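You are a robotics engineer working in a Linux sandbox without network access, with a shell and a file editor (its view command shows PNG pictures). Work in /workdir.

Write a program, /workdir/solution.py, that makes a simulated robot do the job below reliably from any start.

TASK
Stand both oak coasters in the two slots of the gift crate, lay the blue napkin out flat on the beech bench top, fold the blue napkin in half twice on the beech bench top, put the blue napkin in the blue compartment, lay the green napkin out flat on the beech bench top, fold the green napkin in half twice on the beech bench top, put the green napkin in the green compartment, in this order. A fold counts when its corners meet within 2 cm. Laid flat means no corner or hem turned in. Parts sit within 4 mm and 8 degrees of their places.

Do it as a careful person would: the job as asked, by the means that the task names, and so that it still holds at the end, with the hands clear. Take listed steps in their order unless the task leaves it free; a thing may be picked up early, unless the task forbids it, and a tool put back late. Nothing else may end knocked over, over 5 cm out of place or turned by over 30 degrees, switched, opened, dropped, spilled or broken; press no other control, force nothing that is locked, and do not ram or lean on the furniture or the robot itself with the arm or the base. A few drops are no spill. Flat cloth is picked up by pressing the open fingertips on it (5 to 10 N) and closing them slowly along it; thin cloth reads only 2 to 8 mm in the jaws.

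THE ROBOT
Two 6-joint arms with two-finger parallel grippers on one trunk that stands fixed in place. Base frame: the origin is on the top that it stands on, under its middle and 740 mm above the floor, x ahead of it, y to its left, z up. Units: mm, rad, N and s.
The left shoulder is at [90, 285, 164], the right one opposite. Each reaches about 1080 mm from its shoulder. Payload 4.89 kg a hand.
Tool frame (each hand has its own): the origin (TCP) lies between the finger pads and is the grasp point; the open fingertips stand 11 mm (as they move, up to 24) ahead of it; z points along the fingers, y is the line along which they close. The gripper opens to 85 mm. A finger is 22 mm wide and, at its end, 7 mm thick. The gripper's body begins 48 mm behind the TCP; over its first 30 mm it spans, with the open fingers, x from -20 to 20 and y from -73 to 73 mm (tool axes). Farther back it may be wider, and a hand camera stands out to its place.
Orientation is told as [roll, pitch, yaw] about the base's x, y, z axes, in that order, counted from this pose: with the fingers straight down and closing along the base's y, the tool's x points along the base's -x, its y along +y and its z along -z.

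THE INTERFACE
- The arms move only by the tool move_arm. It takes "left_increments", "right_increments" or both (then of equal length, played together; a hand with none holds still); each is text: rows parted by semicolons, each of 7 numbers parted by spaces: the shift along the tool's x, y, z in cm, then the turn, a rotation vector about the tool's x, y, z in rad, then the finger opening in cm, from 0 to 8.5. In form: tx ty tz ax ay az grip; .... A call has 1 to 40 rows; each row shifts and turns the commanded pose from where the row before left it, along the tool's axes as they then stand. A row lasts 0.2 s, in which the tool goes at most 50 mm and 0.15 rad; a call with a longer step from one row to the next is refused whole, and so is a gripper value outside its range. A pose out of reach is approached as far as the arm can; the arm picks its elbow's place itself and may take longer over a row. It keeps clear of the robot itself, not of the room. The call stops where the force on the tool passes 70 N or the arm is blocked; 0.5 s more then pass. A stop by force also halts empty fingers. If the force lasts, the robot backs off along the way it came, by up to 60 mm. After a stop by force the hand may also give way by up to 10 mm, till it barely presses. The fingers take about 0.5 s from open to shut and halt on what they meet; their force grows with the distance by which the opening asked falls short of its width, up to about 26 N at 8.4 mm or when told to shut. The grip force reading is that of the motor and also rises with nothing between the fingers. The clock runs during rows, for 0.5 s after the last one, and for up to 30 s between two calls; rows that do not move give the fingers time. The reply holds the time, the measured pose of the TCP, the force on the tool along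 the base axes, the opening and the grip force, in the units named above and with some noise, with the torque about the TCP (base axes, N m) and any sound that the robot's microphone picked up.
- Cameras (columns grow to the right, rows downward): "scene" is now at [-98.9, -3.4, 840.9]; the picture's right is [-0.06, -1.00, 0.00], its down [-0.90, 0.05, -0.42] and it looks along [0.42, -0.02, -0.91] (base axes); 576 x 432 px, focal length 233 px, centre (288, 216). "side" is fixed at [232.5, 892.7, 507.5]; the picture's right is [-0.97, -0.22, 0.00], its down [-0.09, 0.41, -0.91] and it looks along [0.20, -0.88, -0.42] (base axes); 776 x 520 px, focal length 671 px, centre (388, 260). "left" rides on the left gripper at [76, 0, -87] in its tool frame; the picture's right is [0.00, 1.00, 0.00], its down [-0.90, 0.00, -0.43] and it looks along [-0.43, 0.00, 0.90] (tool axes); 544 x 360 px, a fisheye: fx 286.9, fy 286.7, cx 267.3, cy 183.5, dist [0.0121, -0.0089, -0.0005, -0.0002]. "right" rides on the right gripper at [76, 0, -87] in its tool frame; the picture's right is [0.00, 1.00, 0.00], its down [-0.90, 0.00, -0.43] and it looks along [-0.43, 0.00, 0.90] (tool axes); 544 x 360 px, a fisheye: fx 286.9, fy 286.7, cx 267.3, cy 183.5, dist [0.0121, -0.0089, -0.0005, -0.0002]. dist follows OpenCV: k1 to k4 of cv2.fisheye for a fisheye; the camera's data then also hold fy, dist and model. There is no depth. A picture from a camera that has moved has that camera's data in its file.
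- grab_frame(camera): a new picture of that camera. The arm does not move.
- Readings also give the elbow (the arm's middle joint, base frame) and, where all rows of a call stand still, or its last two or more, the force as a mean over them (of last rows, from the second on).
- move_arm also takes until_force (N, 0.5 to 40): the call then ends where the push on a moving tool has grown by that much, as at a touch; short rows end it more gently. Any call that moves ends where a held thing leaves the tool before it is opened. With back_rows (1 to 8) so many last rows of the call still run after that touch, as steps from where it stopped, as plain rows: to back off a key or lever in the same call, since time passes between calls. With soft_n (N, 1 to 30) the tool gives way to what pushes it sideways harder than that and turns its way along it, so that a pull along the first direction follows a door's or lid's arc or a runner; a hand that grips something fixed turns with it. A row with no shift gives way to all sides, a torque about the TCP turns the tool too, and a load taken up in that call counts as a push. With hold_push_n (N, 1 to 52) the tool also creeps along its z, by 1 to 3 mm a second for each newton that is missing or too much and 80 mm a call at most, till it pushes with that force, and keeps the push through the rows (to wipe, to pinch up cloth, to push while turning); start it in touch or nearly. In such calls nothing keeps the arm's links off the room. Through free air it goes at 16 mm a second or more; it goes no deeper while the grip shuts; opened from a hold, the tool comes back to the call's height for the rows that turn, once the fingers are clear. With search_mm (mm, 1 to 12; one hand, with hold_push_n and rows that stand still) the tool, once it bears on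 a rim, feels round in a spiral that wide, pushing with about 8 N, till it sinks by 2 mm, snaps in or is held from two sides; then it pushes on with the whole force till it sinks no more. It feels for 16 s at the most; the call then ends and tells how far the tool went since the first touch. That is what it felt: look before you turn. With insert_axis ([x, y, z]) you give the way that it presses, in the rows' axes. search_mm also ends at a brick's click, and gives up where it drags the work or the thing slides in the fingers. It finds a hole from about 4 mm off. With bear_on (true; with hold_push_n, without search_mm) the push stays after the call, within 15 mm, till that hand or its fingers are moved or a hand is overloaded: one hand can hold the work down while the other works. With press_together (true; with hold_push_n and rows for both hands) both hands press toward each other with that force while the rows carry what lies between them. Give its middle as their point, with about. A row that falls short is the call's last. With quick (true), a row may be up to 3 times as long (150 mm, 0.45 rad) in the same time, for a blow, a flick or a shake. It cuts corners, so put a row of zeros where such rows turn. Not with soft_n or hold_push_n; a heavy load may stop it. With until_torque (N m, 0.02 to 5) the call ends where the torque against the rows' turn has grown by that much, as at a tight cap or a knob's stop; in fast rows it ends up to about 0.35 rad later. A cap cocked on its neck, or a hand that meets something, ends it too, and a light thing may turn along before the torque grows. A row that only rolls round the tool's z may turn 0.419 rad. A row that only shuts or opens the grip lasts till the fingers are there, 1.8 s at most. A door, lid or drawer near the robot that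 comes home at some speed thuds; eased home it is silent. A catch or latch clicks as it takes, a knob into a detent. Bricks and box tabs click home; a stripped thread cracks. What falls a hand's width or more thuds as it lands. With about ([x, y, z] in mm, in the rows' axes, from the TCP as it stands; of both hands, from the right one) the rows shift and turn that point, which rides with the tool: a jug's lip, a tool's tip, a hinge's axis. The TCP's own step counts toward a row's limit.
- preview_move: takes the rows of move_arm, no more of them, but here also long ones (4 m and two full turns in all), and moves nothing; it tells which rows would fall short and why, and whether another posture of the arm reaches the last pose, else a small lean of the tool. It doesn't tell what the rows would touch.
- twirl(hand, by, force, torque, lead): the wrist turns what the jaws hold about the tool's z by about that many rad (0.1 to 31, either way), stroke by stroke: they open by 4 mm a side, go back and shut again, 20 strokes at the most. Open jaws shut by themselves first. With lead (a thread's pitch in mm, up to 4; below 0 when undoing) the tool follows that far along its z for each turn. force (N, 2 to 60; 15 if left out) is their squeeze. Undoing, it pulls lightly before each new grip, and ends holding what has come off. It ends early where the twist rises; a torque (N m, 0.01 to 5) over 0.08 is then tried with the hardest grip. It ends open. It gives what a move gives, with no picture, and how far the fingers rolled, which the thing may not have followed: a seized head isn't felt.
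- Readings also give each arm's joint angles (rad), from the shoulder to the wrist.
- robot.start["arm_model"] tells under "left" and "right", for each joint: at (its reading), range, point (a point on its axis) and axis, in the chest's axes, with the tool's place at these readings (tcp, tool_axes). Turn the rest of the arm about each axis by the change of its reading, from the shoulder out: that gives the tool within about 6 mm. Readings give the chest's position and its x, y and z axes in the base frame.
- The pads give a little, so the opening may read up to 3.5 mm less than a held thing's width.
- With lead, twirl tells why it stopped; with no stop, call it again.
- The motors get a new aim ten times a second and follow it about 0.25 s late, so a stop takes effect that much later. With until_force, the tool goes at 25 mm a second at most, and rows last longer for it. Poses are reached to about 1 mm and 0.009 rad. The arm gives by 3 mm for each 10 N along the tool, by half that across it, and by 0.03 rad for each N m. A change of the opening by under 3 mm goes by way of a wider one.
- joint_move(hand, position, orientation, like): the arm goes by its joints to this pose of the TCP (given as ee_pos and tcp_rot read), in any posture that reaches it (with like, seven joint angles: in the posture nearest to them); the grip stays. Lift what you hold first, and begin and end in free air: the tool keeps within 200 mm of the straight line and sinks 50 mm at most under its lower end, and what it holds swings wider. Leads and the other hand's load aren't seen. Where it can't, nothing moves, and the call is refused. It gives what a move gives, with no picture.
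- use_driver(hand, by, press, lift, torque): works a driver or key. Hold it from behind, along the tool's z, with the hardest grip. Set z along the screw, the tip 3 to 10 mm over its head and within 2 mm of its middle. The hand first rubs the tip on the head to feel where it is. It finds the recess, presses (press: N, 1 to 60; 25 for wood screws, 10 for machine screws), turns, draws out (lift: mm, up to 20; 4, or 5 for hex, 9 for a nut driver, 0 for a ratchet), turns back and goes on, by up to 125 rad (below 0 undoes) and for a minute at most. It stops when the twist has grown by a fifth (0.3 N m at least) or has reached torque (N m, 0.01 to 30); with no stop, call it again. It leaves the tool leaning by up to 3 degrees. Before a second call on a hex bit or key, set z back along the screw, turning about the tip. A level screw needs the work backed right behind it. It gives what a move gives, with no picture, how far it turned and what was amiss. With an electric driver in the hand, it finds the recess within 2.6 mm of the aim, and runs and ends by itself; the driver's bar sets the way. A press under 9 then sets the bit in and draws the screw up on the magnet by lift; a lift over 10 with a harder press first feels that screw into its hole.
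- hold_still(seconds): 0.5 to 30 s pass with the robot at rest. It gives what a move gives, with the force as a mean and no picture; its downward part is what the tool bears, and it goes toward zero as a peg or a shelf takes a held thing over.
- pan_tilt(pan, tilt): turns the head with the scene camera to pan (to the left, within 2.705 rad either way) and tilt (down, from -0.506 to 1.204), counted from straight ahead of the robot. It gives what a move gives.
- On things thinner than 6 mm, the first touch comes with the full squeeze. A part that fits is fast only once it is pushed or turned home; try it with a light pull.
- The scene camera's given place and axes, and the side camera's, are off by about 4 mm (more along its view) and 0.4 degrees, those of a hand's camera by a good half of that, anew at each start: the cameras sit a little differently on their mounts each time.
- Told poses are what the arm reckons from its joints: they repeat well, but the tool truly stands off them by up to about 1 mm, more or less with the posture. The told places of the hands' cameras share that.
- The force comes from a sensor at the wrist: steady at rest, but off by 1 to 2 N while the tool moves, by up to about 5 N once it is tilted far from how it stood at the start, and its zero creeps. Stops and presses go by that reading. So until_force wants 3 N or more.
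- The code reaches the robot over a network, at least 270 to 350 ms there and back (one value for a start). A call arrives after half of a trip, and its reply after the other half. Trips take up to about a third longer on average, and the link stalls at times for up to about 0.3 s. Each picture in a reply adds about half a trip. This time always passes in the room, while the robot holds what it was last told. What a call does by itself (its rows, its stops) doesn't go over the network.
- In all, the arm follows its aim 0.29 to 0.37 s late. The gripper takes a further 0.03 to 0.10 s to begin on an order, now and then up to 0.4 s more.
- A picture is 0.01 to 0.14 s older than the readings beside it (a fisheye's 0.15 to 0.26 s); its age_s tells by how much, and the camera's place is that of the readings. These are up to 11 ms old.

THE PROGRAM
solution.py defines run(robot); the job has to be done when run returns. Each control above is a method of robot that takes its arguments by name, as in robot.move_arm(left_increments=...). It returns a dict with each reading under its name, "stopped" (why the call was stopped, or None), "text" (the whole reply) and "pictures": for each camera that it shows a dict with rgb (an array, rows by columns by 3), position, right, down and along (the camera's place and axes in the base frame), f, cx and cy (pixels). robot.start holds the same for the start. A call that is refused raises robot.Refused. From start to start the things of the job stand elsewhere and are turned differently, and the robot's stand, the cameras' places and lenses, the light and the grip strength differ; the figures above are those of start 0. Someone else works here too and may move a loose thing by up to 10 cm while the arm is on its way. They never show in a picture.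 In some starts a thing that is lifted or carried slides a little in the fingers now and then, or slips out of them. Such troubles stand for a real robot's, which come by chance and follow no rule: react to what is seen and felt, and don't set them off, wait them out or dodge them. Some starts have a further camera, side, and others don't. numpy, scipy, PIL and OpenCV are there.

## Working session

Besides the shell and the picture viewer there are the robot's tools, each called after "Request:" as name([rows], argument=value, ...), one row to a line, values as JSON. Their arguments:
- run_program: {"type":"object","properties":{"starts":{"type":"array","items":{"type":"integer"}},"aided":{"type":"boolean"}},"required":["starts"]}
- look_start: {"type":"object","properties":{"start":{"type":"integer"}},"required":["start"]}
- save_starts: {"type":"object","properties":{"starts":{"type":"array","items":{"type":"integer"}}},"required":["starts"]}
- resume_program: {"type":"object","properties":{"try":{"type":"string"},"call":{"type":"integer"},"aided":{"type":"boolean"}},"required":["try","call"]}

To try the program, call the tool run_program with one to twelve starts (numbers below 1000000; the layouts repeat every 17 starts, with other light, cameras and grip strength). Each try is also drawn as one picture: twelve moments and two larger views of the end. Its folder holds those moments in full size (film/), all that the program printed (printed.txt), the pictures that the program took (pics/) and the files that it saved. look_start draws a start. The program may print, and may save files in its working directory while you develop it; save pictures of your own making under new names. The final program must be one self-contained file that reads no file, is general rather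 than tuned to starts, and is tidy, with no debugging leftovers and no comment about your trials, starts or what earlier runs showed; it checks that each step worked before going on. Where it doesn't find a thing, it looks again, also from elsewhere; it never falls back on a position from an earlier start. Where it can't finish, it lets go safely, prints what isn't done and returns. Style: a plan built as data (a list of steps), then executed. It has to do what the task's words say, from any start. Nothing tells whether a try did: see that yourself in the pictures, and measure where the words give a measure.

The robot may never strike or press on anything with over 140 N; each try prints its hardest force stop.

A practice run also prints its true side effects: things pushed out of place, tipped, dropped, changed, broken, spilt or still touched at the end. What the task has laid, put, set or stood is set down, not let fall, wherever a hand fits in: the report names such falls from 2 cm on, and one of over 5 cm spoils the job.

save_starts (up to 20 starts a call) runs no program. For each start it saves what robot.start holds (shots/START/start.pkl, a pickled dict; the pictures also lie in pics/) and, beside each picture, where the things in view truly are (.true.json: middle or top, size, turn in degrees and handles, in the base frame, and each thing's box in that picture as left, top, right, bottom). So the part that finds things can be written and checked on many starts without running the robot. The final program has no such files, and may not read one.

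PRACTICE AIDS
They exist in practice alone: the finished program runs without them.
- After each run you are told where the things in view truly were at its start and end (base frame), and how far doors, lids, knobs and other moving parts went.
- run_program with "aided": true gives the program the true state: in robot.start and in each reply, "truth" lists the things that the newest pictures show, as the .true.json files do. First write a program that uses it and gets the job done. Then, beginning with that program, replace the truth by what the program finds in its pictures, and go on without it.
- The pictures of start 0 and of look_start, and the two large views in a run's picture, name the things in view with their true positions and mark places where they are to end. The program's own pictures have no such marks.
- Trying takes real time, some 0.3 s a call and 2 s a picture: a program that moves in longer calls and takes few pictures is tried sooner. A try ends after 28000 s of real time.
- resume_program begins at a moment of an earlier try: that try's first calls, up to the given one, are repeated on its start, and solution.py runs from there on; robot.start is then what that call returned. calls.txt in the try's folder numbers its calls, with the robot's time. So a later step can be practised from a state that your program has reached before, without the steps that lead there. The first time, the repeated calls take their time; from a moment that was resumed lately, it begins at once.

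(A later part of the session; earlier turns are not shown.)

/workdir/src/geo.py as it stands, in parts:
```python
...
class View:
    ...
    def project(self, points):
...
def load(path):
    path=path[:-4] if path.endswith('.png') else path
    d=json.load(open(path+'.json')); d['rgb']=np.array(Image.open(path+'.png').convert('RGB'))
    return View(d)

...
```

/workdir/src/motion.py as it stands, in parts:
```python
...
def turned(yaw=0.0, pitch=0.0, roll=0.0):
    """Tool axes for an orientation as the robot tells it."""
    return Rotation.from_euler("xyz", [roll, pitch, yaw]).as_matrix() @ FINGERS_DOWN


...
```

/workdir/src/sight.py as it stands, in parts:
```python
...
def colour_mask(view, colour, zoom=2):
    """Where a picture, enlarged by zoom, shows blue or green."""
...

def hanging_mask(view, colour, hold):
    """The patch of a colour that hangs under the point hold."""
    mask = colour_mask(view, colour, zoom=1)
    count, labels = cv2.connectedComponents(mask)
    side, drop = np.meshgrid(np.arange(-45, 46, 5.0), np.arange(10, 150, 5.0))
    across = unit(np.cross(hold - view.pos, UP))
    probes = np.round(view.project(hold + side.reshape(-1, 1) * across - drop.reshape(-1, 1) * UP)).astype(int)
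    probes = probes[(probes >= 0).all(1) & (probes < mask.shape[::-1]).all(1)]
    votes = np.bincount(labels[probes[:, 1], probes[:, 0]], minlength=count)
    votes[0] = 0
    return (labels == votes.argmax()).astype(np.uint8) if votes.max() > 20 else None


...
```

```bash
cd /workdir && for s in 0 1 2; do echo "=== $s"; cat runs/006_start$s/log.txt | cut -c1-230; ls runs/006_start$s/snaps | grep png | tr '\n' ' '; done
```

```text
=== 0
[   0] {'pinch': 0, 'slide': 0} blue
[   5] pick (np.float64(1.4235231968959716), array([ 358.2, -254.1]), array([ 1. , -0.1]), np.float64(1.5160797566161852))
[  10] near t 7.1 R [358.5, -254.4, 38.2] o44.8 f[0.2, 0.0, 0.2]  
         [[453, -302, 1], [529, -297, 2], [520, -264, 9], [360, -245, 1]] 0.23 60.0
[  22] pinched mode 0 t 10.6 R [358.7, -255.0, 25.0] o2.0 f[0.9, -0.2, 2.9]  
         [[453, -303, 1], [528, -298, 1], [510, -252, 3], [359, -239, 0]] 0.23 57.0
[  41] hang t 14.6 L [266.1, -14.1, 265.1] o85.2 f[-1.8, 2.4, -0.3] R [344.8, -160.2, 530.1] o2.0 f[0.2, -0.5, -0.4]  
         [[358, -227, 300], [298, -140, 213], [394, -148, 342], [341, -155, 495]] 0.16 531.0
[  85] take: length 274 tip [  12.3   31.7 -270.8] reach [np.float64(41.261562423492336), np.float64(40.648172459932965)] spot [ 5.6 21.3] yaw -1.21
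[  85]    true corners in holder frame [[-67.0, -27.0, -207.0], [19.0, 35.0, -294.0], [-20.0, -32.0, -162.0], [14.0, 4.0, -6.0]]
[ 115] taken t 33.0 L [357.7, -141.3, 239.1] o1.6 f[-2.5, 2.7, -0.3] R [345.1, -159.7, 507.5] o2.0 f[0.5, -0.4, -0.1]  
         [[311, -108, 273], [374, -190, 190], [317, -154, 320], [354, -172, 477]] 0.14 508.0
[ 135] spread 185 t 36.4 L [259.4, 85.9, 400.0] o1.6 f[-0.3, -0.4, -0.8] R [260.1, -100.8, 400.4] o2.0 f[0.2, -0.5, -0.3]  
         [[216, 97, 345], [248, 108, 333], [222, -50, 221], [265, -114, 370]] 0.18 449.0
[ 147] let go t 39.1 L [259.7, 85.5, 399.6] o1.6 f[-0.7, -0.2, -0.7] R [260.0, -190.7, 440.4] o85.2 f[0.3, -0.4, 0.1]  
         [[248, 100, 338], [249, 108, 333], [303, 74, 174], [250, 35, 183]] 0.12 447.0
[ 181] hang t 47.1 L [344.1, 159.8, 529.1] o1.6 f[-0.5, -0.2, -0.7] R [267.8, 14.0, 264.7] o85.2 f[2.0, -0.9, -3.1]  
         [[331, 174, 467], [333, 183, 462], [386, 142, 303], [340, 88, 316]] 0.14 577.0
[ 232] take: length 188 tip [  13.6   17.5 -185.5] reach [np.float64(40.71288454258483), np.float64(36.42775509646076)] spot [26.6 25.3] yaw 2.19
[ 232]    true corners in holder frame [[-11.0, -17.0, -41.0], [-22.0, -11.0, -44.0], [8.0, 41.0, -206.0], [72.0, 11.0, -194.0]]
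[ 260] taken t 66.6 L [343.8, 159.3, 457.8] o1.6 f[0.0, 0.2, -0.6] R [300.5, 149.6, 275.2] o2.4 f[1.8, -1.1, -2.9]  
         [[365, 144, 355], [361, 145, 389], [298, 151, 228], [323, 199, 228]] 0.12 486.0
[ 283] spread 102 t 70.1 L [261.0, 46.3, 398.7] o1.6 f[29.6, 22.4, -3.7] R [256.0, -63.7, 402.7] o2.4 f[-28.8, -22.1, 2.0]  
         [[329, 28, 301], [290, 36, 339], [253, -104, 378], [256, -81, 333]] 0.16 426.0
[ 295] let go t 72.8 L [258.5, 133.0, 439.1] o82.8 f[-0.6, 0.6, -1.0] R [260.3, -59.4, 400.4] o2.4 f[-0.3, -0.3, -0.3]  
         [[256, -60, 182], [325, -20, 248], [256, -102, 378], [262, -80, 331]] 0.12 418.0
[ 326] hang t 80.8 L [265.6, -15.5, 264.8] o82.8 f[-2.6, 3.0, 1.0] R [344.4, -159.9, 529.6] o2.4 f[-0.1, -0.5, -0.5]  
         [[345, -161, 311], [404, -134, 377], [340, -202, 507], [345, -181, 461]] 0.11 547.0
[ 372] take: length 182 tip [  -3.9   20.7 -179. ] reach [np.float64(77.92461663890222), np.float64(39.94990022696155)] spot [10.3 27.6] yaw 0.19
[ 372]    true corners in holder frame [[-2.0, -1.0, -195.0], [22.0, -61.0, -129.0], [-44.0, 3.0, 2.0], [-20.0, -3.0, -46.0]]
[ 399] taken t 99.7 L [340.4, -115.1, 324.3] o2.0 f[-3.1, 2.9, -0.7] R [344.1, -160.2, 447.2] o2.4 f[-0.1, -0.5, 0.0]  
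         [[348, -171, 229], [393, -228, 300], [300, -166, 425], [324, -167, 378]] 0.1 466.0
[ 420] spread 107 t 103.2 L [258.9, 46.1, 299.1] o2.0 f[0.1, 0.2, -0.6] R [259.1, -61.1, 300.0] o2.4 f[0.1, -0.6, 0.0]  
         [[223, 98, 212], [272, -1, 161], [218, -46, 278], [239, -59, 231]] 0.15 318.0
[ 429] curtain t 105.2 L [364.0, 45.8, 263.1] o2.0 f[-0.4, -0.2, -0.4] R [364.8, -61.3, 264.5] o2.4 f[0.0, -0.7, -0.4]  
         [[326, 95, 176], [375, -3, 125], [324, -45, 242], [344, -59, 196]] 0.15 283.0
[ 459] down t 111.2 L [113.6, 45.0, 31.5] o2.0 f[-0.2, 0.2, 0.4] R [114.3, -61.8, 32.2] o2.4 f[0.5, 0.0, 0.3]  
         [[138, 99, 1], [235, 10, 3], [72, -53, 11], [124, -55, 1]] 0.29 52.0
[ 478] laid0 t 119.2 L [298.7, -7.9, 269.1] o85.2 f[-0.1, 0.9, -1.5]  
         [[143, 102, 1], [234, 12, 3], [67, -72, 7], [125, -54, 1]] 0.33 53.0
[ 478] area 21528 [(np.float64(9.0), [87.0, 121.0], [82.0, -100.0]), (np.float64(10.5), [87.0, 121.0], [134.0, -121.0]), (np.float64(16.7), [133.0, 110.0], [134.0, -121.0]), (np.float64(18.0), [133.0, 110.0], [82.0, -100.0]), (np.
001_heap_right.png 002_scan0_left.png 003_scan1_left.png 004_scan2_left.png 005_scan3_left.png 006_reach_left.png 007_scan0_right.png 008_scan1_right.png 009_scan2_right.png 010_scan3_right.png 011_reach_right.png 012_scan0_left.png 013_scan1_left.png 014_scan2_left.png 015_scan3_left.png 016_reach_left.png 017_curtain_scene.png 018_laid0_left.png === 1
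[   0] {'pinch': 1, 'slide': 0} green
[   5] pick (np.float64(0.6825845409999656), array([389.3, 310.7]), array([ 0.9, -0.3]), np.float64(1.2290092967664905))
[  10] near t 6.9 L [389.1, 310.8, 38.4] o45.2 f[0.0, -0.4, -0.2]  
         [[489, 247, 1], [571, 254, 7], [597, 279, 1], [371, 316, 2]] 0.35 55.0
[  27] pinched mode 1 t 11.3 L [389.8, 310.6, 25.6] o2.0 f[-4.6, -1.1, 19.5]  
         [[487, 246, 1], [570, 248, 11], [587, 302, 1], [387, 311, 0]] 0.37 56.0
[  45] hang t 15.4 L [345.1, 157.0, 526.6] o2.0 f[-0.3, 0.0, 0.3] R [267.5, 14.5, 265.2] o85.2 f[-0.6, -0.6, -1.1]  
         [[325, 140, 298], [350, 170, 188], [411, 176, 311], [341, 157, 497]] 0.15 517.0
[  90] take: length 246 tip [ -37.1  -37.8 -243.9] reach [np.float64(32.658892995881324), np.float64(43.84054789733)] spot [-30.7 -23.2] yaw -1.68
[  90]    true corners in holder frame [[-23.0, 29.0, -203.0], [-3.0, -16.0, -315.0], [29.0, -53.0, -198.0], [1.0, 5.0, -6.0]]
[ 123] taken t 34.7 L [345.2, 157.1, 515.3] o2.0 f[-0.1, -0.3, -0.3] R [316.9, 177.0, 278.3] o1.6 f[-1.0, -0.2, -0.9]  
         [[371, 165, 290], [345, 219, 190], [304, 147, 306], [349, 156, 485]] 0.13 505.0
[ 140] spread 157 t 38.2 L [259.4, 69.0, 396.3] o2.0 f[-0.2, 0.0, -0.5] R [260.1, -86.3, 400.0] o1.6 f[-0.3, 0.7, -0.5]  
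         [[273, -37, 232], [256, -118, 293], [322, -54, 197], [264, 70, 367]] 0.2 388.0
[ 150] let go t 41.2 L [260.2, 158.4, 437.2] o85.2 f[-0.4, -0.3, -0.1] R [260.6, -85.8, 399.8] o1.6 f[-0.6, 0.2, -0.3]  
         [[259, -54, 226], [254, -119, 293], [258, -63, 174], [247, -60, 152]] 0.13 386.0
[ 166] hang t 46.0 L [266.5, -15.9, 261.6] o85.2 f[0.1, -2.4, 0.8] R [345.2, -160.6, 529.1] o1.6 f[-0.3, 0.7, -0.6]  
         [[343, -123, 356], [337, -193, 422], [338, -134, 304], [330, -121, 281]] 0.14 516.0
[ 204] take: length 199 tip [  49.2  -25.9 -196.2] reach [np.float64(40.735577946032954), np.float64(42.56401507924069)] spot [ 33.8 -13.9] yaw 0.71
[ 204]    true corners in holder frame [[38.0, 7.0, -150.0], [-44.0, 14.0, -76.0], [25.0, 8.0, -202.0], [36.0, 21.0, -224.0]]
[ 232] taken t 66.9 L [370.8, -133.7, 263.5] o2.0 f[0.4, -2.4, 1.3] R [345.3, -160.1, 459.4] o1.6 f[0.0, -0.3, 0.3]  
         [[370, -137, 284], [313, -186, 356], [375, -142, 236], [349, -122, 218]] 0.1 446.0
[ 248] spread 115 t 70.4 L [259.8, 49.2, 397.3] o2.0 f[0.0, 0.0, -0.3] R [259.7, -65.1, 398.6] o1.6 f[0.1, -0.1, -0.1]  
         [[243, 44, 350], [215, -37, 307], [260, 71, 377], [245, 89, 393]] 0.18 436.0
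[ 258] let go t 73.2 L [259.9, 48.5, 396.9] o2.0 f[-0.1, 0.1, -0.1] R [260.1, -155.0, 439.6] o83.2 f[-0.5, 0.6, 0.1]  
         [[221, 46, 281], [235, 20, 204], [260, 70, 377], [246, 89, 393]] 0.15 432.0
[ 276] hang t 78.4 L [345.3, 156.9, 527.0] o2.0 f[0.1, -0.1, -0.3] R [267.4, 14.0, 264.7] o83.2 f[-0.8, -0.3, -0.8]  
         [[306, 155, 410], [324, 129, 334], [345, 178, 507], [331, 197, 523]] 0.15 563.0
[ 317] LOST
[ 328] laid0 t 93.2 L [299.1, -9.0, 266.2] o85.2 f[-0.4, 0.0, 0.1]  
         [[414, 76, 7], [345, 237, 1], [407, 95, 23], [312, 51, 1]] 0.29 68.0
[ 328] Traceback (most recent call last):
  File "solution.py", line 20, in run
    hems=o.hems()
         ^^^^^^
AttributeError: 'NoneType' object has no attribute 'hems'

001_heap_left.png 002_scan0_right.png 003_scan1_right.png 004_scan2_right.png 005_scan3_right.png 006_reach_right.png 007_scan0_left.png 008_scan1_left.png 009_scan2_left.png 010_scan3_left.png 011_reach_left.png 012_scan0_right.png 013_scan1_right.png 014_scan2_right.png 015_scan3_right.png 016_laid0_left.png === 2
[   0] {'pinch': 2, 'slide': 0} green
[   5] pick (np.float64(1.2344712567390577), array([409.7, 323. ]), array([ 0.8, -0.6]), np.float64(0.9810262221378985))
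[  11] near t 6.3 L [410.1, 323.5, 38.0] o44.8 f[-0.1, 0.2, -0.1]  
         [[488, 272, 1], [562, 284, 2], [538, 265, 20], [405, 280, 3]] 0.2 64.0
[  26] pinched mode 2 t 9.5 L [410.6, 323.1, 25.9] o2.8 f[1.0, -0.5, 5.6]  
         [[488, 272, 1], [560, 280, 6], [524, 265, 25], [398, 282, 3]] 0.2 53.0
[  52] hang t 14.5 L [347.7, 157.3, 527.0] o2.8 f[-0.1, 0.0, -0.3] R [267.9, 14.2, 265.0] o85.1 f[1.1, 1.8, 1.7]  
         [[319, 182, 331], [398, 118, 243], [349, 110, 313], [328, 129, 485]] 0.14 517.0
[ 103] take: length 233 tip [ -10.2  -31.5 -229.1] reach [np.float64(30.17581274724146), np.float64(39.374211601791075)] spot [  8.1 -18.8] yaw -0.81
[ 103]    true corners in holder frame [[4.0, 39.0, -171.0], [3.0, -59.0, -262.0], [-37.0, -30.0, -189.0], [-36.0, 7.0, -11.0]]
[ 137] taken t 33.5 L [347.5, 157.2, 480.2] o2.8 f[0.3, 0.2, 0.0] R [328.3, 125.3, 256.2] o2.0 f[1.4, 1.3, 1.9]  
         [[371, 201, 288], [304, 120, 203], [304, 165, 267], [327, 189, 446]] 0.13 472.0
[ 156] spread 140 t 36.9 L [261.9, 61.4, 397.5] o2.8 f[0.2, 0.0, -0.1] R [259.8, -78.6, 400.7] o2.0 f[0.0, 0.1, 0.6]  
         [[255, -44, 236], [235, -130, 389], [203, -31, 216], [229, 79, 361]] 0.22 417.0
[ 164] let go t 39.6 L [261.7, 150.5, 438.4] o82.9 f[0.1, -0.2, -0.1] R [260.1, -78.2, 400.5] o2.0 f[0.0, 0.1, 0.7]  
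         [[265, -63, 225], [232, -126, 389], [236, -67, 205], [302, -54, 140]] 0.14 413.0
[ 178] hang t 44.4 L [267.7, -15.3, 261.9] o82.9 f[-0.6, -0.2, 1.1] R [345.2, -160.4, 530.6] o2.0 f[0.0, 0.0, 0.2]  
         [[344, -148, 355], [317, -208, 519], [326, -150, 334], [392, -129, 271]] 0.15 543.0
[ 217] take: length 203 tip [  24.8  -25.2 -200.5] reach [np.float64(40.475820198111116), np.float64(43.50655531896115)] spot [ 20.9 -32.6] yaw -2.16
[ 217]    true corners in holder frame [[19.0, -4.0, -151.0], [-41.0, 32.0, 8.0], [15.0, 18.0, -171.0], [30.0, -45.0, -236.0]]
[ 242] taken t 63.4 L [298.9, -144.8, 283.5] o1.7 f[-0.6, -0.8, 1.1] R [345.5, -159.8, 485.1] o2.0 f[0.1, 0.1, 0.6]  
         [[331, -184, 311], [394, -149, 466], [347, -184, 290], [316, -163, 222]] 0.13 497.0
[ 257] spread 121 t 66.7 L [258.1, 53.2, 397.2] o1.7 f[-7.9, 4.4, -3.6] R [261.8, -69.3, 401.6] o2.0 f[7.6, -3.0, 3.7]  
         [[246, 34, 298], [305, -44, 382], [284, -56, 210], [271, 97, 349]] 0.16 433.0
[ 272] let go t 70.5 L [261.5, 50.7, 397.5] o1.7 f[-0.1, 0.5, 0.0] R [260.3, -158.3, 440.8] o85.1 f[0.1, 0.7, 0.6]  
         [[286, 70, 277], [216, 17, 131], [285, -1, 166], [278, 95, 352]] 0.13 423.0
[ 295] hang t 78.3 L [346.1, 157.6, 527.1] o1.7 f[0.5, 0.2, -0.4] R [267.0, 14.1, 265.7] o85.1 f[1.3, 1.6, 2.5]  
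         [[371, 179, 407], [298, 117, 261], [368, 106, 295], [361, 202, 482]] 0.14 552.0
[ 337] take: length 215 tip [  -4.8  -44.1 -212.1] reach [np.float64(87.797171183011), np.float64(20.941365393832218)] spot [41.5  9.7] yaw -2.73
[ 337]    true corners in holder frame [[-23.0, 13.0, -99.0], [47.0, -50.0, -246.0], [8.0, 45.0, -210.0], [-45.0, 16.0, -20.0]]
[ 379] taken t 100.2 L [345.9, 157.4, 485.4] o1.7 f[-0.1, 0.6, -0.3] R [302.3, 117.7, 333.8] o2.0 f[1.0, 1.3, 2.1]  
         [[363, 165, 355], [309, 176, 211], [345, 156, 249], [394, 158, 444]] 0.09 504.0
[ 397] spread 138 t 103.5 L [259.6, 59.9, 297.3] o1.7 f[0.6, -0.2, 0.2] R [260.0, -77.9, 301.4] o2.0 f[0.2, 0.9, 0.3]  
         [[296, -63, 240], [250, -164, 194], [272, -131, 213], [301, 84, 255]] 0.18 322.0
[ 405] curtain t 105.4 L [365.0, 60.7, 260.8] o1.7 f[-0.3, 0.0, 0.1] R [365.1, -77.7, 265.0] o2.0 f[-0.3, 0.3, 1.3]  
         [[401, -62, 203], [347, -162, 158], [377, -130, 176], [406, 85, 218]] 0.18 286.0
[ 431] down t 111.4 L [112.3, 61.1, 31.4] o1.7 f[0.9, 0.4, 1.4] R [114.4, -77.6, 33.6] o2.0 f[1.1, 0.6, 1.9]  
         [[177, -58, 11], [180, -166, 1], [174, -133, 3], [157, 74, 2]] 0.28 56.0
[ 447] laid0 t 120.1 L [299.6, -8.2, 267.3] o84.8 f[-0.3, 0.4, -0.2]  
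         [[168, -48, 12], [181, -167, 1], [172, -139, 3], [152, 96, 6]] 0.37 35.0
[ 447] area 23249 [(np.float64(22.7), [150.0, 92.0], [120.0, -141.0]), (np.float64(23.4), [120.0, -141.0], [150.0, 92.0])]
001_heap_left.png 002_scan0_right.png 003_scan1_right.png 004_scan2_right.png 005_scan3_right.png 006_reach_right.png 007_scan0_left.png 008_scan1_left.png 009_scan2_left.png 010_scan3_left.png 011_reach_left.png 012_scan0_right.png 013_scan1_right.png 014_scan2_right.png 015_scan3_right.png 016_reach_right.png 017_curtain_scene.png 018_laid0_left.png 
```

```bash
cd /workdir && cat tools/mont.py; python3 tools/mont.py view/a.png 3 0.9 runs/006_start1/snaps/00{2,3,4,5,6}_*.png runs/006_start0/snaps/002_*.png
```

```text
import sys
from PIL import Image, ImageDraw
import os
# mont.py out cols scale files...
out,cols,sc=sys.argv[1],int(sys.argv[2]),float(sys.argv[3])
ims=[Image.open(f).convert('RGB') for f in sys.argv[4:]]
ims=[i.resize((int(i.width*sc),int(i.height*sc)),Image.LANCZOS) for i in ims]
w=max(i.width for i in ims);h=max(i.height for i in ims)
W=Image.new('RGB',(w*cols,h*((len(ims)+cols-1)//cols)))
for k,(i,f) in enumerate(zip(ims,sys.argv[4:])):
    ImageDraw.Draw(i).text((3,3),os.path.basename(f)[:-4],fill=(255,0,255))
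    W.paste(i,((k%cols)*w,(k//cols)*h))
W.save(out)
```

View /workdir/view/a.png

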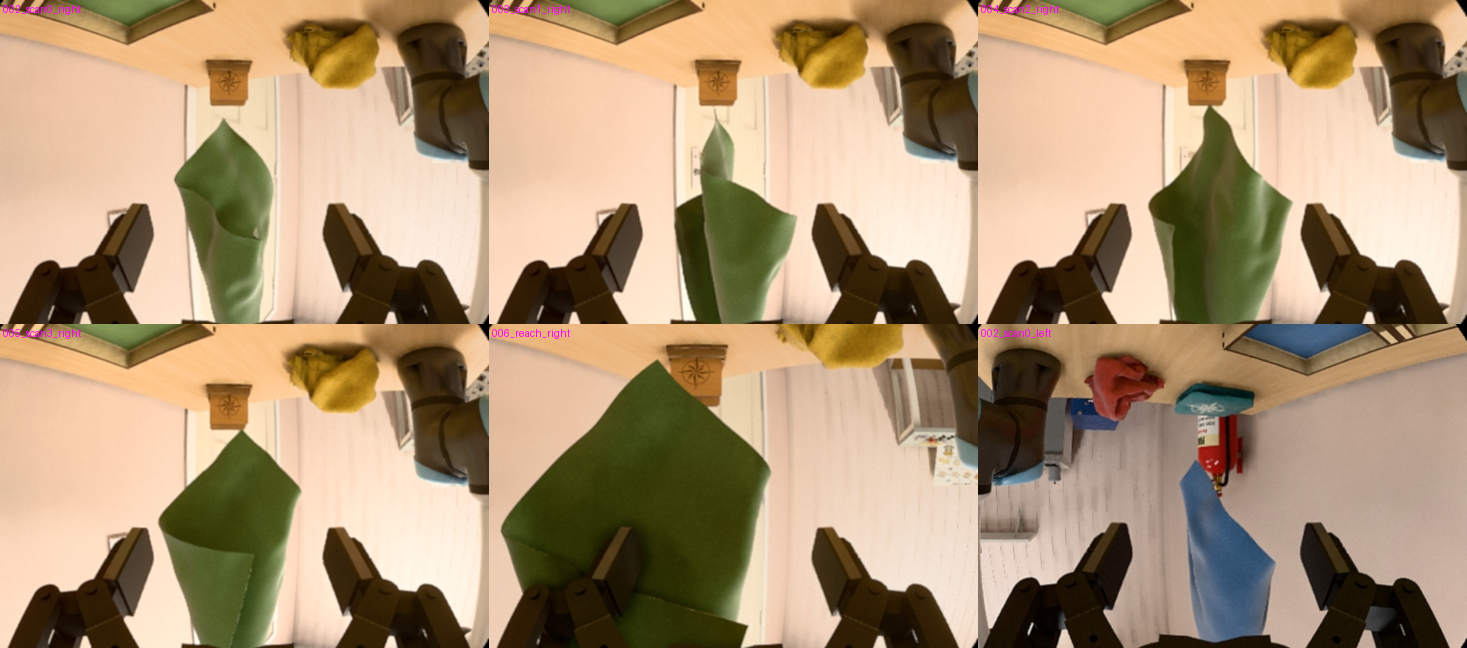

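```bash
cd /workdir && for s in 3 4 5; do echo "=== $s"; cat runs/006_start$s/log.txt | grep -v '^\[ *[0-9]*\] \(near\|let go\|curtain\)' | grep -A1 'take:\|pinched\|laid\|LOST\|MISS\|area\|down\|spread\|taken' | grep -v '^--' | cut -c1-200; done; ls runs/006_start3/snaps | grep png | tr '\n' ' '
```

```text
=== 3
[  30] pinched mode 0 t 10.1 L [538.2, 195.4, 27.2] o5.3 f[-2.5, -1.0, 9.4]  
         [[498, 162, 1], [556, 160, 2], [575, 133, 1], [410, 221, 10]] 0.2 45.0
[ 107] take: length 230 tip [ -48.6  -24.7 -227.2] reach [np.float64(32.288915652114795), np.float64(38.20461417338871)] spot [-41.8 -12.3] yaw 1.72
[ 107]    true corners in holder frame [[-4.0, 45.0, -225.0], [35.0, 17.0, -55.0], [13.0, 82.0, -70.0], [-4.0, -45.0, -261.0]]
[ 134] taken t 32.7 L [344.3, 159.7, 512.5] o2.4 f[0.5, -0.3, 0.0] R [354.0, 104.9, 287.3] o1.9 f[-6.2, -0.5, 4.0]  
         [[353, 156, 252], [329, 192, 431], [265, 153, 416], [402, 183, 232]] 0.14 498.0
[ 154] spread 145 t 36.3 L [259.9, 35.0, 400.6] o2.4 f[0.9, -1.7, 1.8] R [259.1, -110.2, 399.9] o1.9 f[0.1, 0.5, 0.6]  
         [[234, -130, 349], [244, 43, 314], [170, 62, 304], [237, -141, 276]] 0.2 403.0
[ 220] take: length 259 tip [  26.5  -27.4 -257. ] reach [np.float64(40.48168637651363), np.float64(24.565057358814123)] spot [ 32.7 -20.5] yaw -1.78
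[ 220]    true corners in holder frame [[-19.0, 15.0, -34.0], [-19.0, 29.0, -199.0], [15.0, -33.0, -267.0], [-20.0, 24.0, -105.0]]
[ 241] taken t 66.7 L [309.1, -172.5, 260.2] o1.7 f[-0.5, 0.5, 1.3] R [345.4, -159.9, 512.7] o1.9 f[-0.3, 0.3, 0.3]  
         [[364, -144, 457], [377, -152, 290], [306, -170, 222], [374, -147, 384]] 0.11 513.0
[ 255] spread 172 t 70.3 L [259.8, 48.0, 400.5] o1.7 f[0.7, -2.5, 0.4] R [260.9, -123.5, 399.9] o1.9 f[-0.1, -0.2, 0.2]  
         [[286, -111, 348], [300, -53, 204], [259, 85, 389], [278, -60, 301]] 0.19 434.0
[ 326] take: length 198 tip [  38.3  -39.  -194.8] reach [np.float64(62.562955148516046), np.float64(17.376524649757187)] spot [32.9 11.7] yaw -2.95
[ 326]    true corners in holder frame [[-4.0, -17.0, -273.0], [44.0, 40.0, -190.0], [-34.0, 0.0, 14.0], [49.0, -25.0, -138.0]]
[ 385] taken t 108.3 L [345.3, 159.9, 435.9] o1.7 f[0.6, -0.4, 1.2] R [305.8, 125.9, 297.0] o1.9 f[-5.6, -0.3, 4.3]  
         [[364, 185, 134], [323, 125, 223], [377, 166, 427], [310, 167, 267]] 0.08 457.0
[ 401] spread 124 t 111.7 L [260.0, 24.1, 299.6] o1.7 f[0.8, -0.9, 0.9] R [259.8, -99.4, 301.1] o1.9 f[-0.1, -0.1, 0.5]  
         [[256, -174, 98], [290, -34, 90], [285, 45, 291], [262, -109, 246]] 0.13 321.0
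[ 432] down t 119.8 L [115.6, 24.4, 31.6] o1.7 f[0.2, -1.2, 0.4] R [115.2, -99.5, 32.1] o1.9 f[0.1, 0.2, 0.9]  
         [[289, -165, 1], [292, 2, 7], [141, 44, 23], [142, -109, 2]] 0.58 53.0
[ 448] laid0 t 129.1 L [300.7, -38.1, 269.3] o84.7 f[-0.3, -1.0, -0.6]  
         [[285, -152, 1], [283, 15, 7], [111, 39, 44], [138, -107, 2]] 0.64 46.0
[ 448] area 41015 [(np.float64(4.8), [277.0, 56.0], [50.0, 39.0]), (np.float64(29.1), [50.0, 39.0], [277.0, 56.0])]
=== 4
[  27] pinched mode 1 t 11.2 R [357.2, -249.2, 25.5] o1.9 f[0.8, 0.4, 1.8]  
         [[451, -303, 1], [528, -298, 1], [510, -249, 2], [358, -239, 1]] 0.23 57.0
[  91] take: length 226 tip [ -57.3    3.6 -222.9] reach [np.float64(31.6240744673557), np.float64(36.744479925804654)] spot [-46.3 -12.2] yaw -1.59
[  91]    true corners in holder frame [[-77.0, -35.0, -203.0], [11.0, 34.0, -294.0], [-21.0, -33.0, -159.0], [1.0, 6.0, -11.0]]
[ 124] taken t 33.2 L [324.9, -97.4, 283.1] o2.4 f[-0.4, -1.0, -0.5] R [345.1, -160.8, 500.6] o1.9 f[0.7, 0.6, 0.0]  
         [[312, -70, 275], [380, -174, 182], [307, -144, 316], [350, -162, 465]] 0.13 503.0
[ 141] spread 138 t 36.6 L [260.1, 64.4, 401.4] o2.4 f[1.7, 8.0, 0.9] R [260.7, -79.0, 397.2] o1.9 f[2.4, -8.7, -1.8]  
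         [[261, 82, 425], [261, 95, 258], [208, -63, 208], [270, -81, 366]] 0.17 428.0
[ 229] take: length 222 tip [ -24.6    1.8 -219.6] reach [np.float64(29.066112044334414), np.float64(35.78312981155765)] spot [-14.4  12.8] yaw 1.82
[ 229]    true corners in holder frame [[-12.0, 2.0, 47.0], [-38.0, 9.0, -118.0], [-26.0, -10.0, -237.0], [80.0, 32.0, -164.0]]
[ 258] taken t 66.1 L [346.1, 160.1, 479.6] o2.4 f[-0.3, -0.2, 0.1] R [328.0, 127.1, 262.2] o1.7 f[1.0, 0.0, 2.4]  
         [[347, 148, 502], [347, 119, 337], [341, 155, 216], [298, 243, 294]] 0.1 505.0
[ 276] spread 134 t 69.5 L [261.4, 60.5, 400.8] o2.4 f[4.2, 3.8, 0.6] R [258.4, -75.8, 398.0] o1.7 f[-3.7, -3.9, -0.8]  
         [[263, 48, 423], [322, 40, 270], [252, -105, 352], [211, -51, 268]] 0.19 426.0
[ 346] take: length 188 tip [   3.1   -7.4 -184.6] reach [np.float64(85.58622649044466), np.float64(31.781104235052716)] spot [57.5  6.4] yaw 1.82
[ 346]    true corners in holder frame [[50.0, 30.0, -245.0], [-6.0, -52.0, -185.0], [-28.0, 4.0, -24.0], [32.0, -29.0, -124.0]]
[ 381] taken t 101.0 L [316.7, -89.1, 347.9] o1.9 f[-0.3, -0.7, -0.4] R [345.5, -160.4, 475.9] o1.7 f[0.2, 0.1, -0.3]  
         [[317, -113, 208], [398, -138, 266], [346, -190, 429], [354, -120, 328]] 0.13 492.0
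[ 395] spread 121 t 104.3 L [261.4, 54.2, 299.6] o1.9 f[-0.1, -0.1, 0.4] R [261.2, -68.4, 297.6] o1.7 f[0.4, 0.1, 0.3]  
         [[209, 108, 187], [267, 65, 148], [251, -95, 251], [241, -33, 144]] 0.19 314.0
[ 425] down t 112.3 L [115.9, 54.6, 31.3] o1.9 f[0.4, -0.2, 1.2] R [117.4, -67.0, 29.4] o1.7 f[0.5, 0.1, 0.6]  
         [[150, 105, 7], [225, 87, 1], [135, -97, 1], [220, -43, 1]] 0.31 45.0
[ 440] laid0 t 120.2 L [301.8, -6.4, 269.3] o84.7 f[-0.7, -0.6, 0.5]  
         [[157, 109, 2], [233, 77, 1], [124, -104, 1], [220, -52, 1]] 0.36 48.0
[ 440] area 23485 [(np.float64(8.9), [118.0, 132.0], [125.0, -104.0]), (np.float64(11.1), [118.0, 132.0], [84.0, -83.0]), (np.float64(13.1), [118.0, 132.0], [93.0, -87.0]), (np.float64(16.6), [125.0, 
=== 5
[  27] pinched mode 2 t 11.0 L [551.3, 322.4, 26.9] o2.0 f[0.5, -0.7, 7.3]  
         [[479, 251, 1], [585, 344, 1], [555, 313, 1], [367, 296, 1]] 0.36 51.0
[  97] take: length 229 tip [ -23.3  -29.3 -224.7] reach [np.float64(18.18088926325861), np.float64(41.264834028651705)] spot [-24.7 -20.1] yaw 2.28
[  97]    true corners in holder frame [[-16.0, -37.0, -234.0], [24.0, 12.0, -63.0], [67.0, -8.0, -106.0], [-51.0, -37.0, -240.0]]
[ 134] taken t 34.7 L [345.0, 159.9, 474.8] o2.0 f[0.0, -0.3, -0.1] R [367.9, 138.0, 256.0] o2.0 f[-0.9, 1.6, -1.4]  
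         [[377, 194, 221], [322, 169, 386], [307, 217, 346], [391, 164, 210]] 0.11 462.0
[ 155] spread 137 t 38.1 L [260.0, 75.8, 397.5] o2.0 f[2.9, 1.3, 1.4] R [258.2, -62.9, 400.8] o2.0 f[-2.7, -0.4, -1.3]  
         [[234, -73, 340], [239, 82, 303], [226, 66, 267], [266, -90, 351]] 0.14 449.0
[ 264] take: length 165 tip [  36.2   -5.9 -162.4] reach [np.float64(27.635395866626087), np.float64(39.80383443405865)] spot [38.6  5.8] yaw -0.03
[ 264]    true corners in holder frame [[-8.0, 18.0, -41.0], [28.0, 5.0, -177.0], [35.0, -28.0, -173.0], [-28.0, -10.0, -26.0]]
[ 298] taken t 68.2 L [375.8, -139.0, 249.1] o2.8 f[-0.1, 1.3, -0.5] R [346.0, -159.7, 410.5] o2.0 f[0.0, 0.5, 1.3]  
         [[338, -142, 346], [379, -143, 210], [395, -170, 213], [318, -167, 360]] 0.08 459.0
[ 320] spread 83 t 71.8 L [258.5, 52.2, 398.0] o2.8 f[-4.8, 9.5, 0.7] R [261.3, -35.5, 400.3] o2.0 f[0.2, -9.0, 0.8]  
         [[260, -5, 356], [259, 85, 377], [263, 68, 350], [231, -31, 351]] 0.13 449.0
[ 385] LOST
[ 395] laid0 t 89.6 L [300.4, 7.8, 265.9] o85.2 f[0.2, -0.3, -0.2]  
         [[346, 79, 1], [257, 137, 2], [241, 141, 1], [330, 144, 1]] 0.26 59.0
[ 395] area 15787 []
001_heap_left.png 002_scan0_right.png 003_scan1_right.png 004_scan2_right.png 005_scan3_right.png 006_reach_right.png 007_scan0_left.png 008_scan1_left.png 009_scan2_left.png 010_scan3_left.png 011_reach_left.png 012_scan0_right.png 013_scan1_right.png 014_scan2_right.png 015_scan3_right.png 016_reach_right.png 017_curtain_scene.png 018_laid0_left.png 
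```

```bash
cd /workdir && cat > tools/scans.py <<'EOF'
import sys,glob,json; sys.path.insert(0,'/workdir/src')
import numpy as np
from geo import *; from motion import *
np.set_printoptions(precision=0,suppress=True,linewidth=200)
def scans(pattern):
    out=[]
    for d in sorted(glob.glob(pattern)):
        for f in sorted(glob.glob(d+'/snaps/*_scan0_*.json')):
            n=int(f.split('/')[-1][:3]); taker=f[:-5].split('_')[-1]; holder={'left':'right','right':'left'}[taker]
            shots=[]
            for k in range(8):
                g=glob.glob(d+'/snaps/%03d_scan%d_*.json'%(n+k,k))
                if not g: break
                j=json.load(open(g[0])); r=j['reply']
                ro,pi,ya=r[holder+'_tcp_rot']; ax=turned(ya,pi,ro)
                hold=np.array(r[holder+'_ee_pos'])+ax[:,2]*24
                yaw=np.arctan2(-ax[1,0],-ax[0,0])
                naps=[t for t in (j['truth'] or []) if 'napkin' in t['name'] and t['top_z']>200]
                c=np.array(naps[0]['own_corners']) if naps else None
                shots.append(dict(path=g[0][:-5],hold=hold,yaw=yaw,corners=c,colour=naps[0]['name'].split()[0] if naps else None,age=j.get('age_s')))
            out.append(shots)
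    return out
if __name__=='__main__':
    for shots in scans(sys.argv[1]):
        print(shots[0]['path'][5:],end=' ')
        for s in shots:
            if s['corners'] is None: print('none',end=' '); continue
            c=(s['corners']-s['hold'])@Rotation.from_euler('z',s['yaw']).as_matrix()
            print(c[c[:,2].argmin()],end=' ')
        print()
EOF
python3 tools/scans.py 'runs/006_*'
```

```text
006_start0/snaps/002_scan0_left [  17.   35. -295.] [  18.   34. -295.] [  15.   37. -295.] [  14.   37. -295.] 
006_start0/snaps/007_scan0_right [  18.   42. -202.] [  17.   42. -203.] [  14.   42. -203.] [   8.   42. -206.] 
006_start0/snaps/012_scan0_left [  -2.   -1. -194.] [  -3.   -1. -195.] [  -3.   -2. -194.] [  -2.   -1. -195.] 
006_start1/snaps/002_scan0_right [   3.  -14. -315.] [   2.  -13. -315.] [   2.  -13. -314.] [   0.  -11. -315.] 
006_start1/snaps/007_scan0_left [  40.   16. -224.] [  40.   16. -224.] [  38.   21. -223.] [  36.   23. -224.] 
006_start1/snaps/012_scan0_right [  27.  -21. -169.] [  26.  -26. -168.] [  28.  -28. -169.] [  28.  -26. -168.] 
006_start2/snaps/002_scan0_right [  11.  -60. -261.] [  11.  -58. -262.] [  10.  -57. -263.] [  10.  -55. -263.] 
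006_start2/snaps/007_scan0_left [  31.  -47. -236.] [  29.  -43. -236.] [  28.  -45. -236.] [  32.  -42. -236.] 
006_start2/snaps/012_scan0_right [  39.  -47. -242.] [  41.  -48. -243.] [  34.  -58. -243.] [  38.  -60. -245.] 
006_start3/snaps/002_scan0_right [   1.  -44. -261.] [  -3.  -43. -261.] [  -4.  -45. -261.] [  -5.  -42. -261.] 
006_start3/snaps/007_scan0_left [  21.  -32. -267.] [  21.  -32. -267.] [  20.  -33. -267.] [  15.  -33. -267.] 
006_start3/snaps/012_scan0_right [   0.  -20. -269.] [  -1.  -21. -270.] [  -3.  -22. -271.] [  -6.  -18. -273.] 
006_start4/snaps/002_scan0_left [  17.   32. -295.] [   9.   33. -294.] [   9.   34. -294.] [   9.   34. -294.] 
006_start4/snaps/007_scan0_right [ -25.  -10. -238.] [ -25.   -9. -238.] [ -23.   -9. -238.] [ -23.   -6. -238.] 
006_start4/snaps/012_scan0_left [  54.   37. -242.] [  48.   37. -243.] [  49.   37. -243.] [  51.   33. -244.] 
006_start5/snaps/002_scan0_right [ -57.   -5. -240.] [ -54.  -27. -241.] [ -52.  -30. -241.] [ -51.  -38. -240.] 
006_start5/snaps/007_scan0_left [  24.   10. -176.] [  25.   10. -176.] [  23.   10. -177.] [  24.   10. -177.] 
006_start5/snaps/012_scan0_right [  19.  -35. -180.] [  19.  -35. -180.] 
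```

```bash
cd /workdir && cat > tools/scanview.py <<'EOF'
import sys; sys.path.insert(0,'/workdir/tools'); sys.path.insert(0,'/workdir/src')
from scans import *; from sight import *
S=scans(sys.argv[1]); sel=[int(a) for a in sys.argv[2].split(',')]
rows=[]
for i in sel:
    row=[]
    for s in S[i]:
        v=load(s['path']); im=v.rgb.copy()
        m=hanging_mask(v,s['colour'],s['hold'])
        if m is not None:
            cs,_=cv2.findContours(m,cv2.RETR_EXTERNAL,cv2.CHAIN_APPROX_NONE)
            for c in cs: im[c[::3,0,1],c[::3,0,0]]=(255,0,255)
        for p in v.project(s['corners']): cv2.circle(im,tuple(int(a) for a in p),4,(255,0,0),1)
        row.append(im[::-1,::-1][0:300,170:380])
    while len(row)<4: row.append(row[-1]*0)
    rows.append(np.hstack(row))
if len(rows)%2: rows.append(rows[-1]*0)
Image.fromarray(np.vstack([np.hstack(rows[i:i+2]) for i in range(0,len(rows),2)])).save('view/a.png')
EOF
python3 tools/scanview.py 'runs/006_*' 0,4,6,9,12,13
```

```text
(no output)
```

View /workdir/view/a.png

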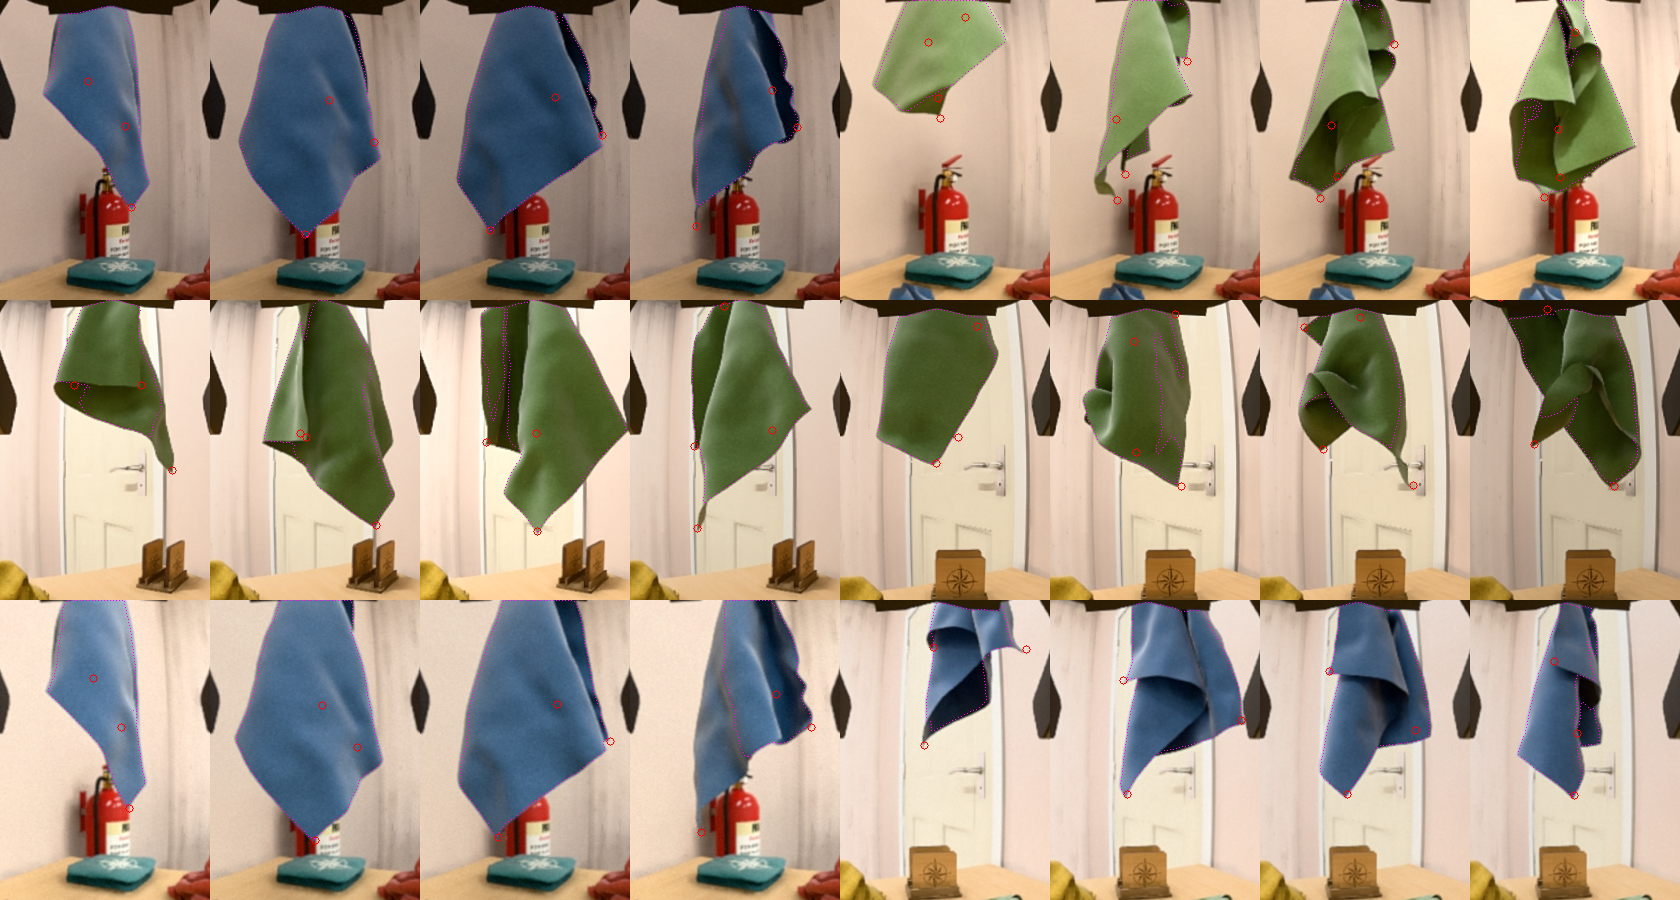

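```bash
cd /workdir
python3 - <<'EOF'
import re
s=open('/workdir/src/sight.py').read()
i=s.index('def hanging_mask')
s=s[:i]+'''def silhouette(view, colour):
    """Where a hanging napkin may be in a picture; grazing light bleaches streaks out of it."""
    mask = cv2.morphologyEx(colour_mask(view, colour, zoom=1), cv2.MORPH_CLOSE, np.ones((5, 17), np.uint8))
    return cv2.dilate(mask, np.ones((3, 5), np.uint8))


def carve(shots, cell=3.0):
    """The body that all silhouettes but one allow, from the hold and in axes that turn with the holding hand."""
    span, drops = np.arange(-135, 136, cell), np.arange(90, 360, cell)
    grid = np.stack(np.meshgrid(span, span, -drops, indexing="ij"), -1)
    points = grid.reshape(-1, 3)
    left, misses = np.arange(len(points)), np.zeros(len(points), int)
    for view, mask, hold, yaw in shots:
        spin = Rotation.from_euler("z", yaw).as_matrix()
        pixels = np.round(view.project(hold + points[left] @ spin.T)).astype(int)
        pixels = np.clip(pixels, 0, np.array(mask.shape[::-1]) - 1)
        misses[left] += mask[pixels[:, 1], pixels[:, 0]] == 0
        left = left[misses[left] < 2]
    labels, count = ndimage.label((misses < 2).reshape(grid.shape[:3]), np.ones((3, 3, 3)))
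    if count == 0:
        return points[:0]
    return points[labels.ravel() == 1 + np.bincount(labels.ravel())[1:].argmax()]
'''
s=s.replace('import numpy as np\n','import numpy as np\nfrom scipy import ndimage\n',1)
open('/workdir/src/sight.py','w').write(s)
EOF
cat > tools/carvetest.py <<'EOF'
import sys,time; sys.path.insert(0,'/workdir/tools'); sys.path.insert(0,'/workdir/src')
from scans import *; from sight import *
S=scans(sys.argv[1]); rows=[]
for i,shots in enumerate(S):
    if len(shots)<4 or shots[-1]['corners'] is None: continue
    L=[]
    for s in shots:
        v=load(s['path']); L.append((v,silhouette(v,s['colour']),s['hold'],s['yaw']))
    t=time.time(); body=carve(L); t=time.time()-t
    low=body[:,2].min(); tip=body[body[:,2]<low+6]
    tip=tip[np.linalg.norm(tip-tip[tip[:,2].argmin()],axis=1)<25].mean(0)
    s=shots[-2]; c=(s['corners']-s['hold'])@Rotation.from_euler('z',s['yaw']).as_matrix()
    c=c[np.linalg.norm(c-tip,axis=1).argmin()]
    print(i,s['path'][5:],tip,low,'err',tip-c,'%.1fs'%t)
    row=[]
    for r in (10,20,35,50,65,80,95):
        im=np.zeros((91,91,3),np.uint8)+40
        p=body[np.abs(body[:,2]-low-r)<1.6]
        im[((p[:,0]+135)/3).round().astype(int),((p[:,1]+135)/3).round().astype(int)]=200
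        im[45,45]=(0,0,255); im[int((c[0]+135)/3+.5),int((c[1]+135)/3+.5)]=(255,0,0); im[0]=0; im[:,0]=0
        row.append(im)
    rows.append(np.hstack(row))
if len(rows)%2: rows.append(rows[-1]*0)
Image.fromarray(np.vstack([np.hstack(rows[i:i+2]) for i in range(0,len(rows),2)])).save('view/a.png')
EOF
python3 tools/carvetest.py 'runs/006_*'
```

```text
0 006_start0/snaps/004_scan2_left [  16.   35. -292.] -294.0 err [ 1. -2.  2.] 0.4s
1 006_start0/snaps/009_scan2_right [  20.   39. -202.] -204.0 err [ 6. -2.  1.] 0.2s
2 006_start0/snaps/014_scan2_left [  -0.   10. -190.] -192.0 err [ 3. 12.  4.] 0.3s
3 006_start1/snaps/004_scan2_right [   2.   -3. -292.] -294.0 err [ 0.  9. 23.] 0.3s
4 006_start1/snaps/009_scan2_left [  59.   -4. -216.] -219.0 err [ 21. -25.   7.] 0.2s
5 006_start1/snaps/014_scan2_right [  68.  -10. -129.] -132.0 err [40. 17. 40.] 0.2s
6 006_start2/snaps/004_scan2_right [   9.  -55. -256.] -258.0 err [-1.  1.  7.] 0.3s
7 006_start2/snaps/009_scan2_left [  26.  -43. -229.] -231.0 err [-1.  2.  7.] 0.3s
8 006_start2/snaps/014_scan2_right [  38.  -49. -240.] -243.0 err [4. 9. 3.] 0.2s
9 006_start3/snaps/004_scan2_right [  -9.  -36. -256.] -258.0 err [-5.  8.  5.] 0.2s
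10 006_start3/snaps/009_scan2_left [  25.  -28. -259.] -261.0 err [6. 5. 8.] 0.2s
11 006_start3/snaps/014_scan2_right [  -3.  -12. -264.] -267.0 err [-0. 10.  6.] 0.2s
12 006_start4/snaps/004_scan2_left [  13.   30. -289.] -291.0 err [ 4. -5.  5.] 0.3s
13 006_start4/snaps/009_scan2_right [ -28.   -5. -235.] -237.0 err [-5.  4.  3.] 0.2s
14 006_start4/snaps/014_scan2_left [  57.   38. -235.] -237.0 err [7. 0. 8.] 0.3s
15 006_start5/snaps/004_scan2_right [ -56.  -26. -229.] -231.0 err [-5.  4. 12.] 0.3s
16 006_start5/snaps/009_scan2_left [  30.    9. -165.] -168.0 err [ 7. -1. 11.] 0.2s
```

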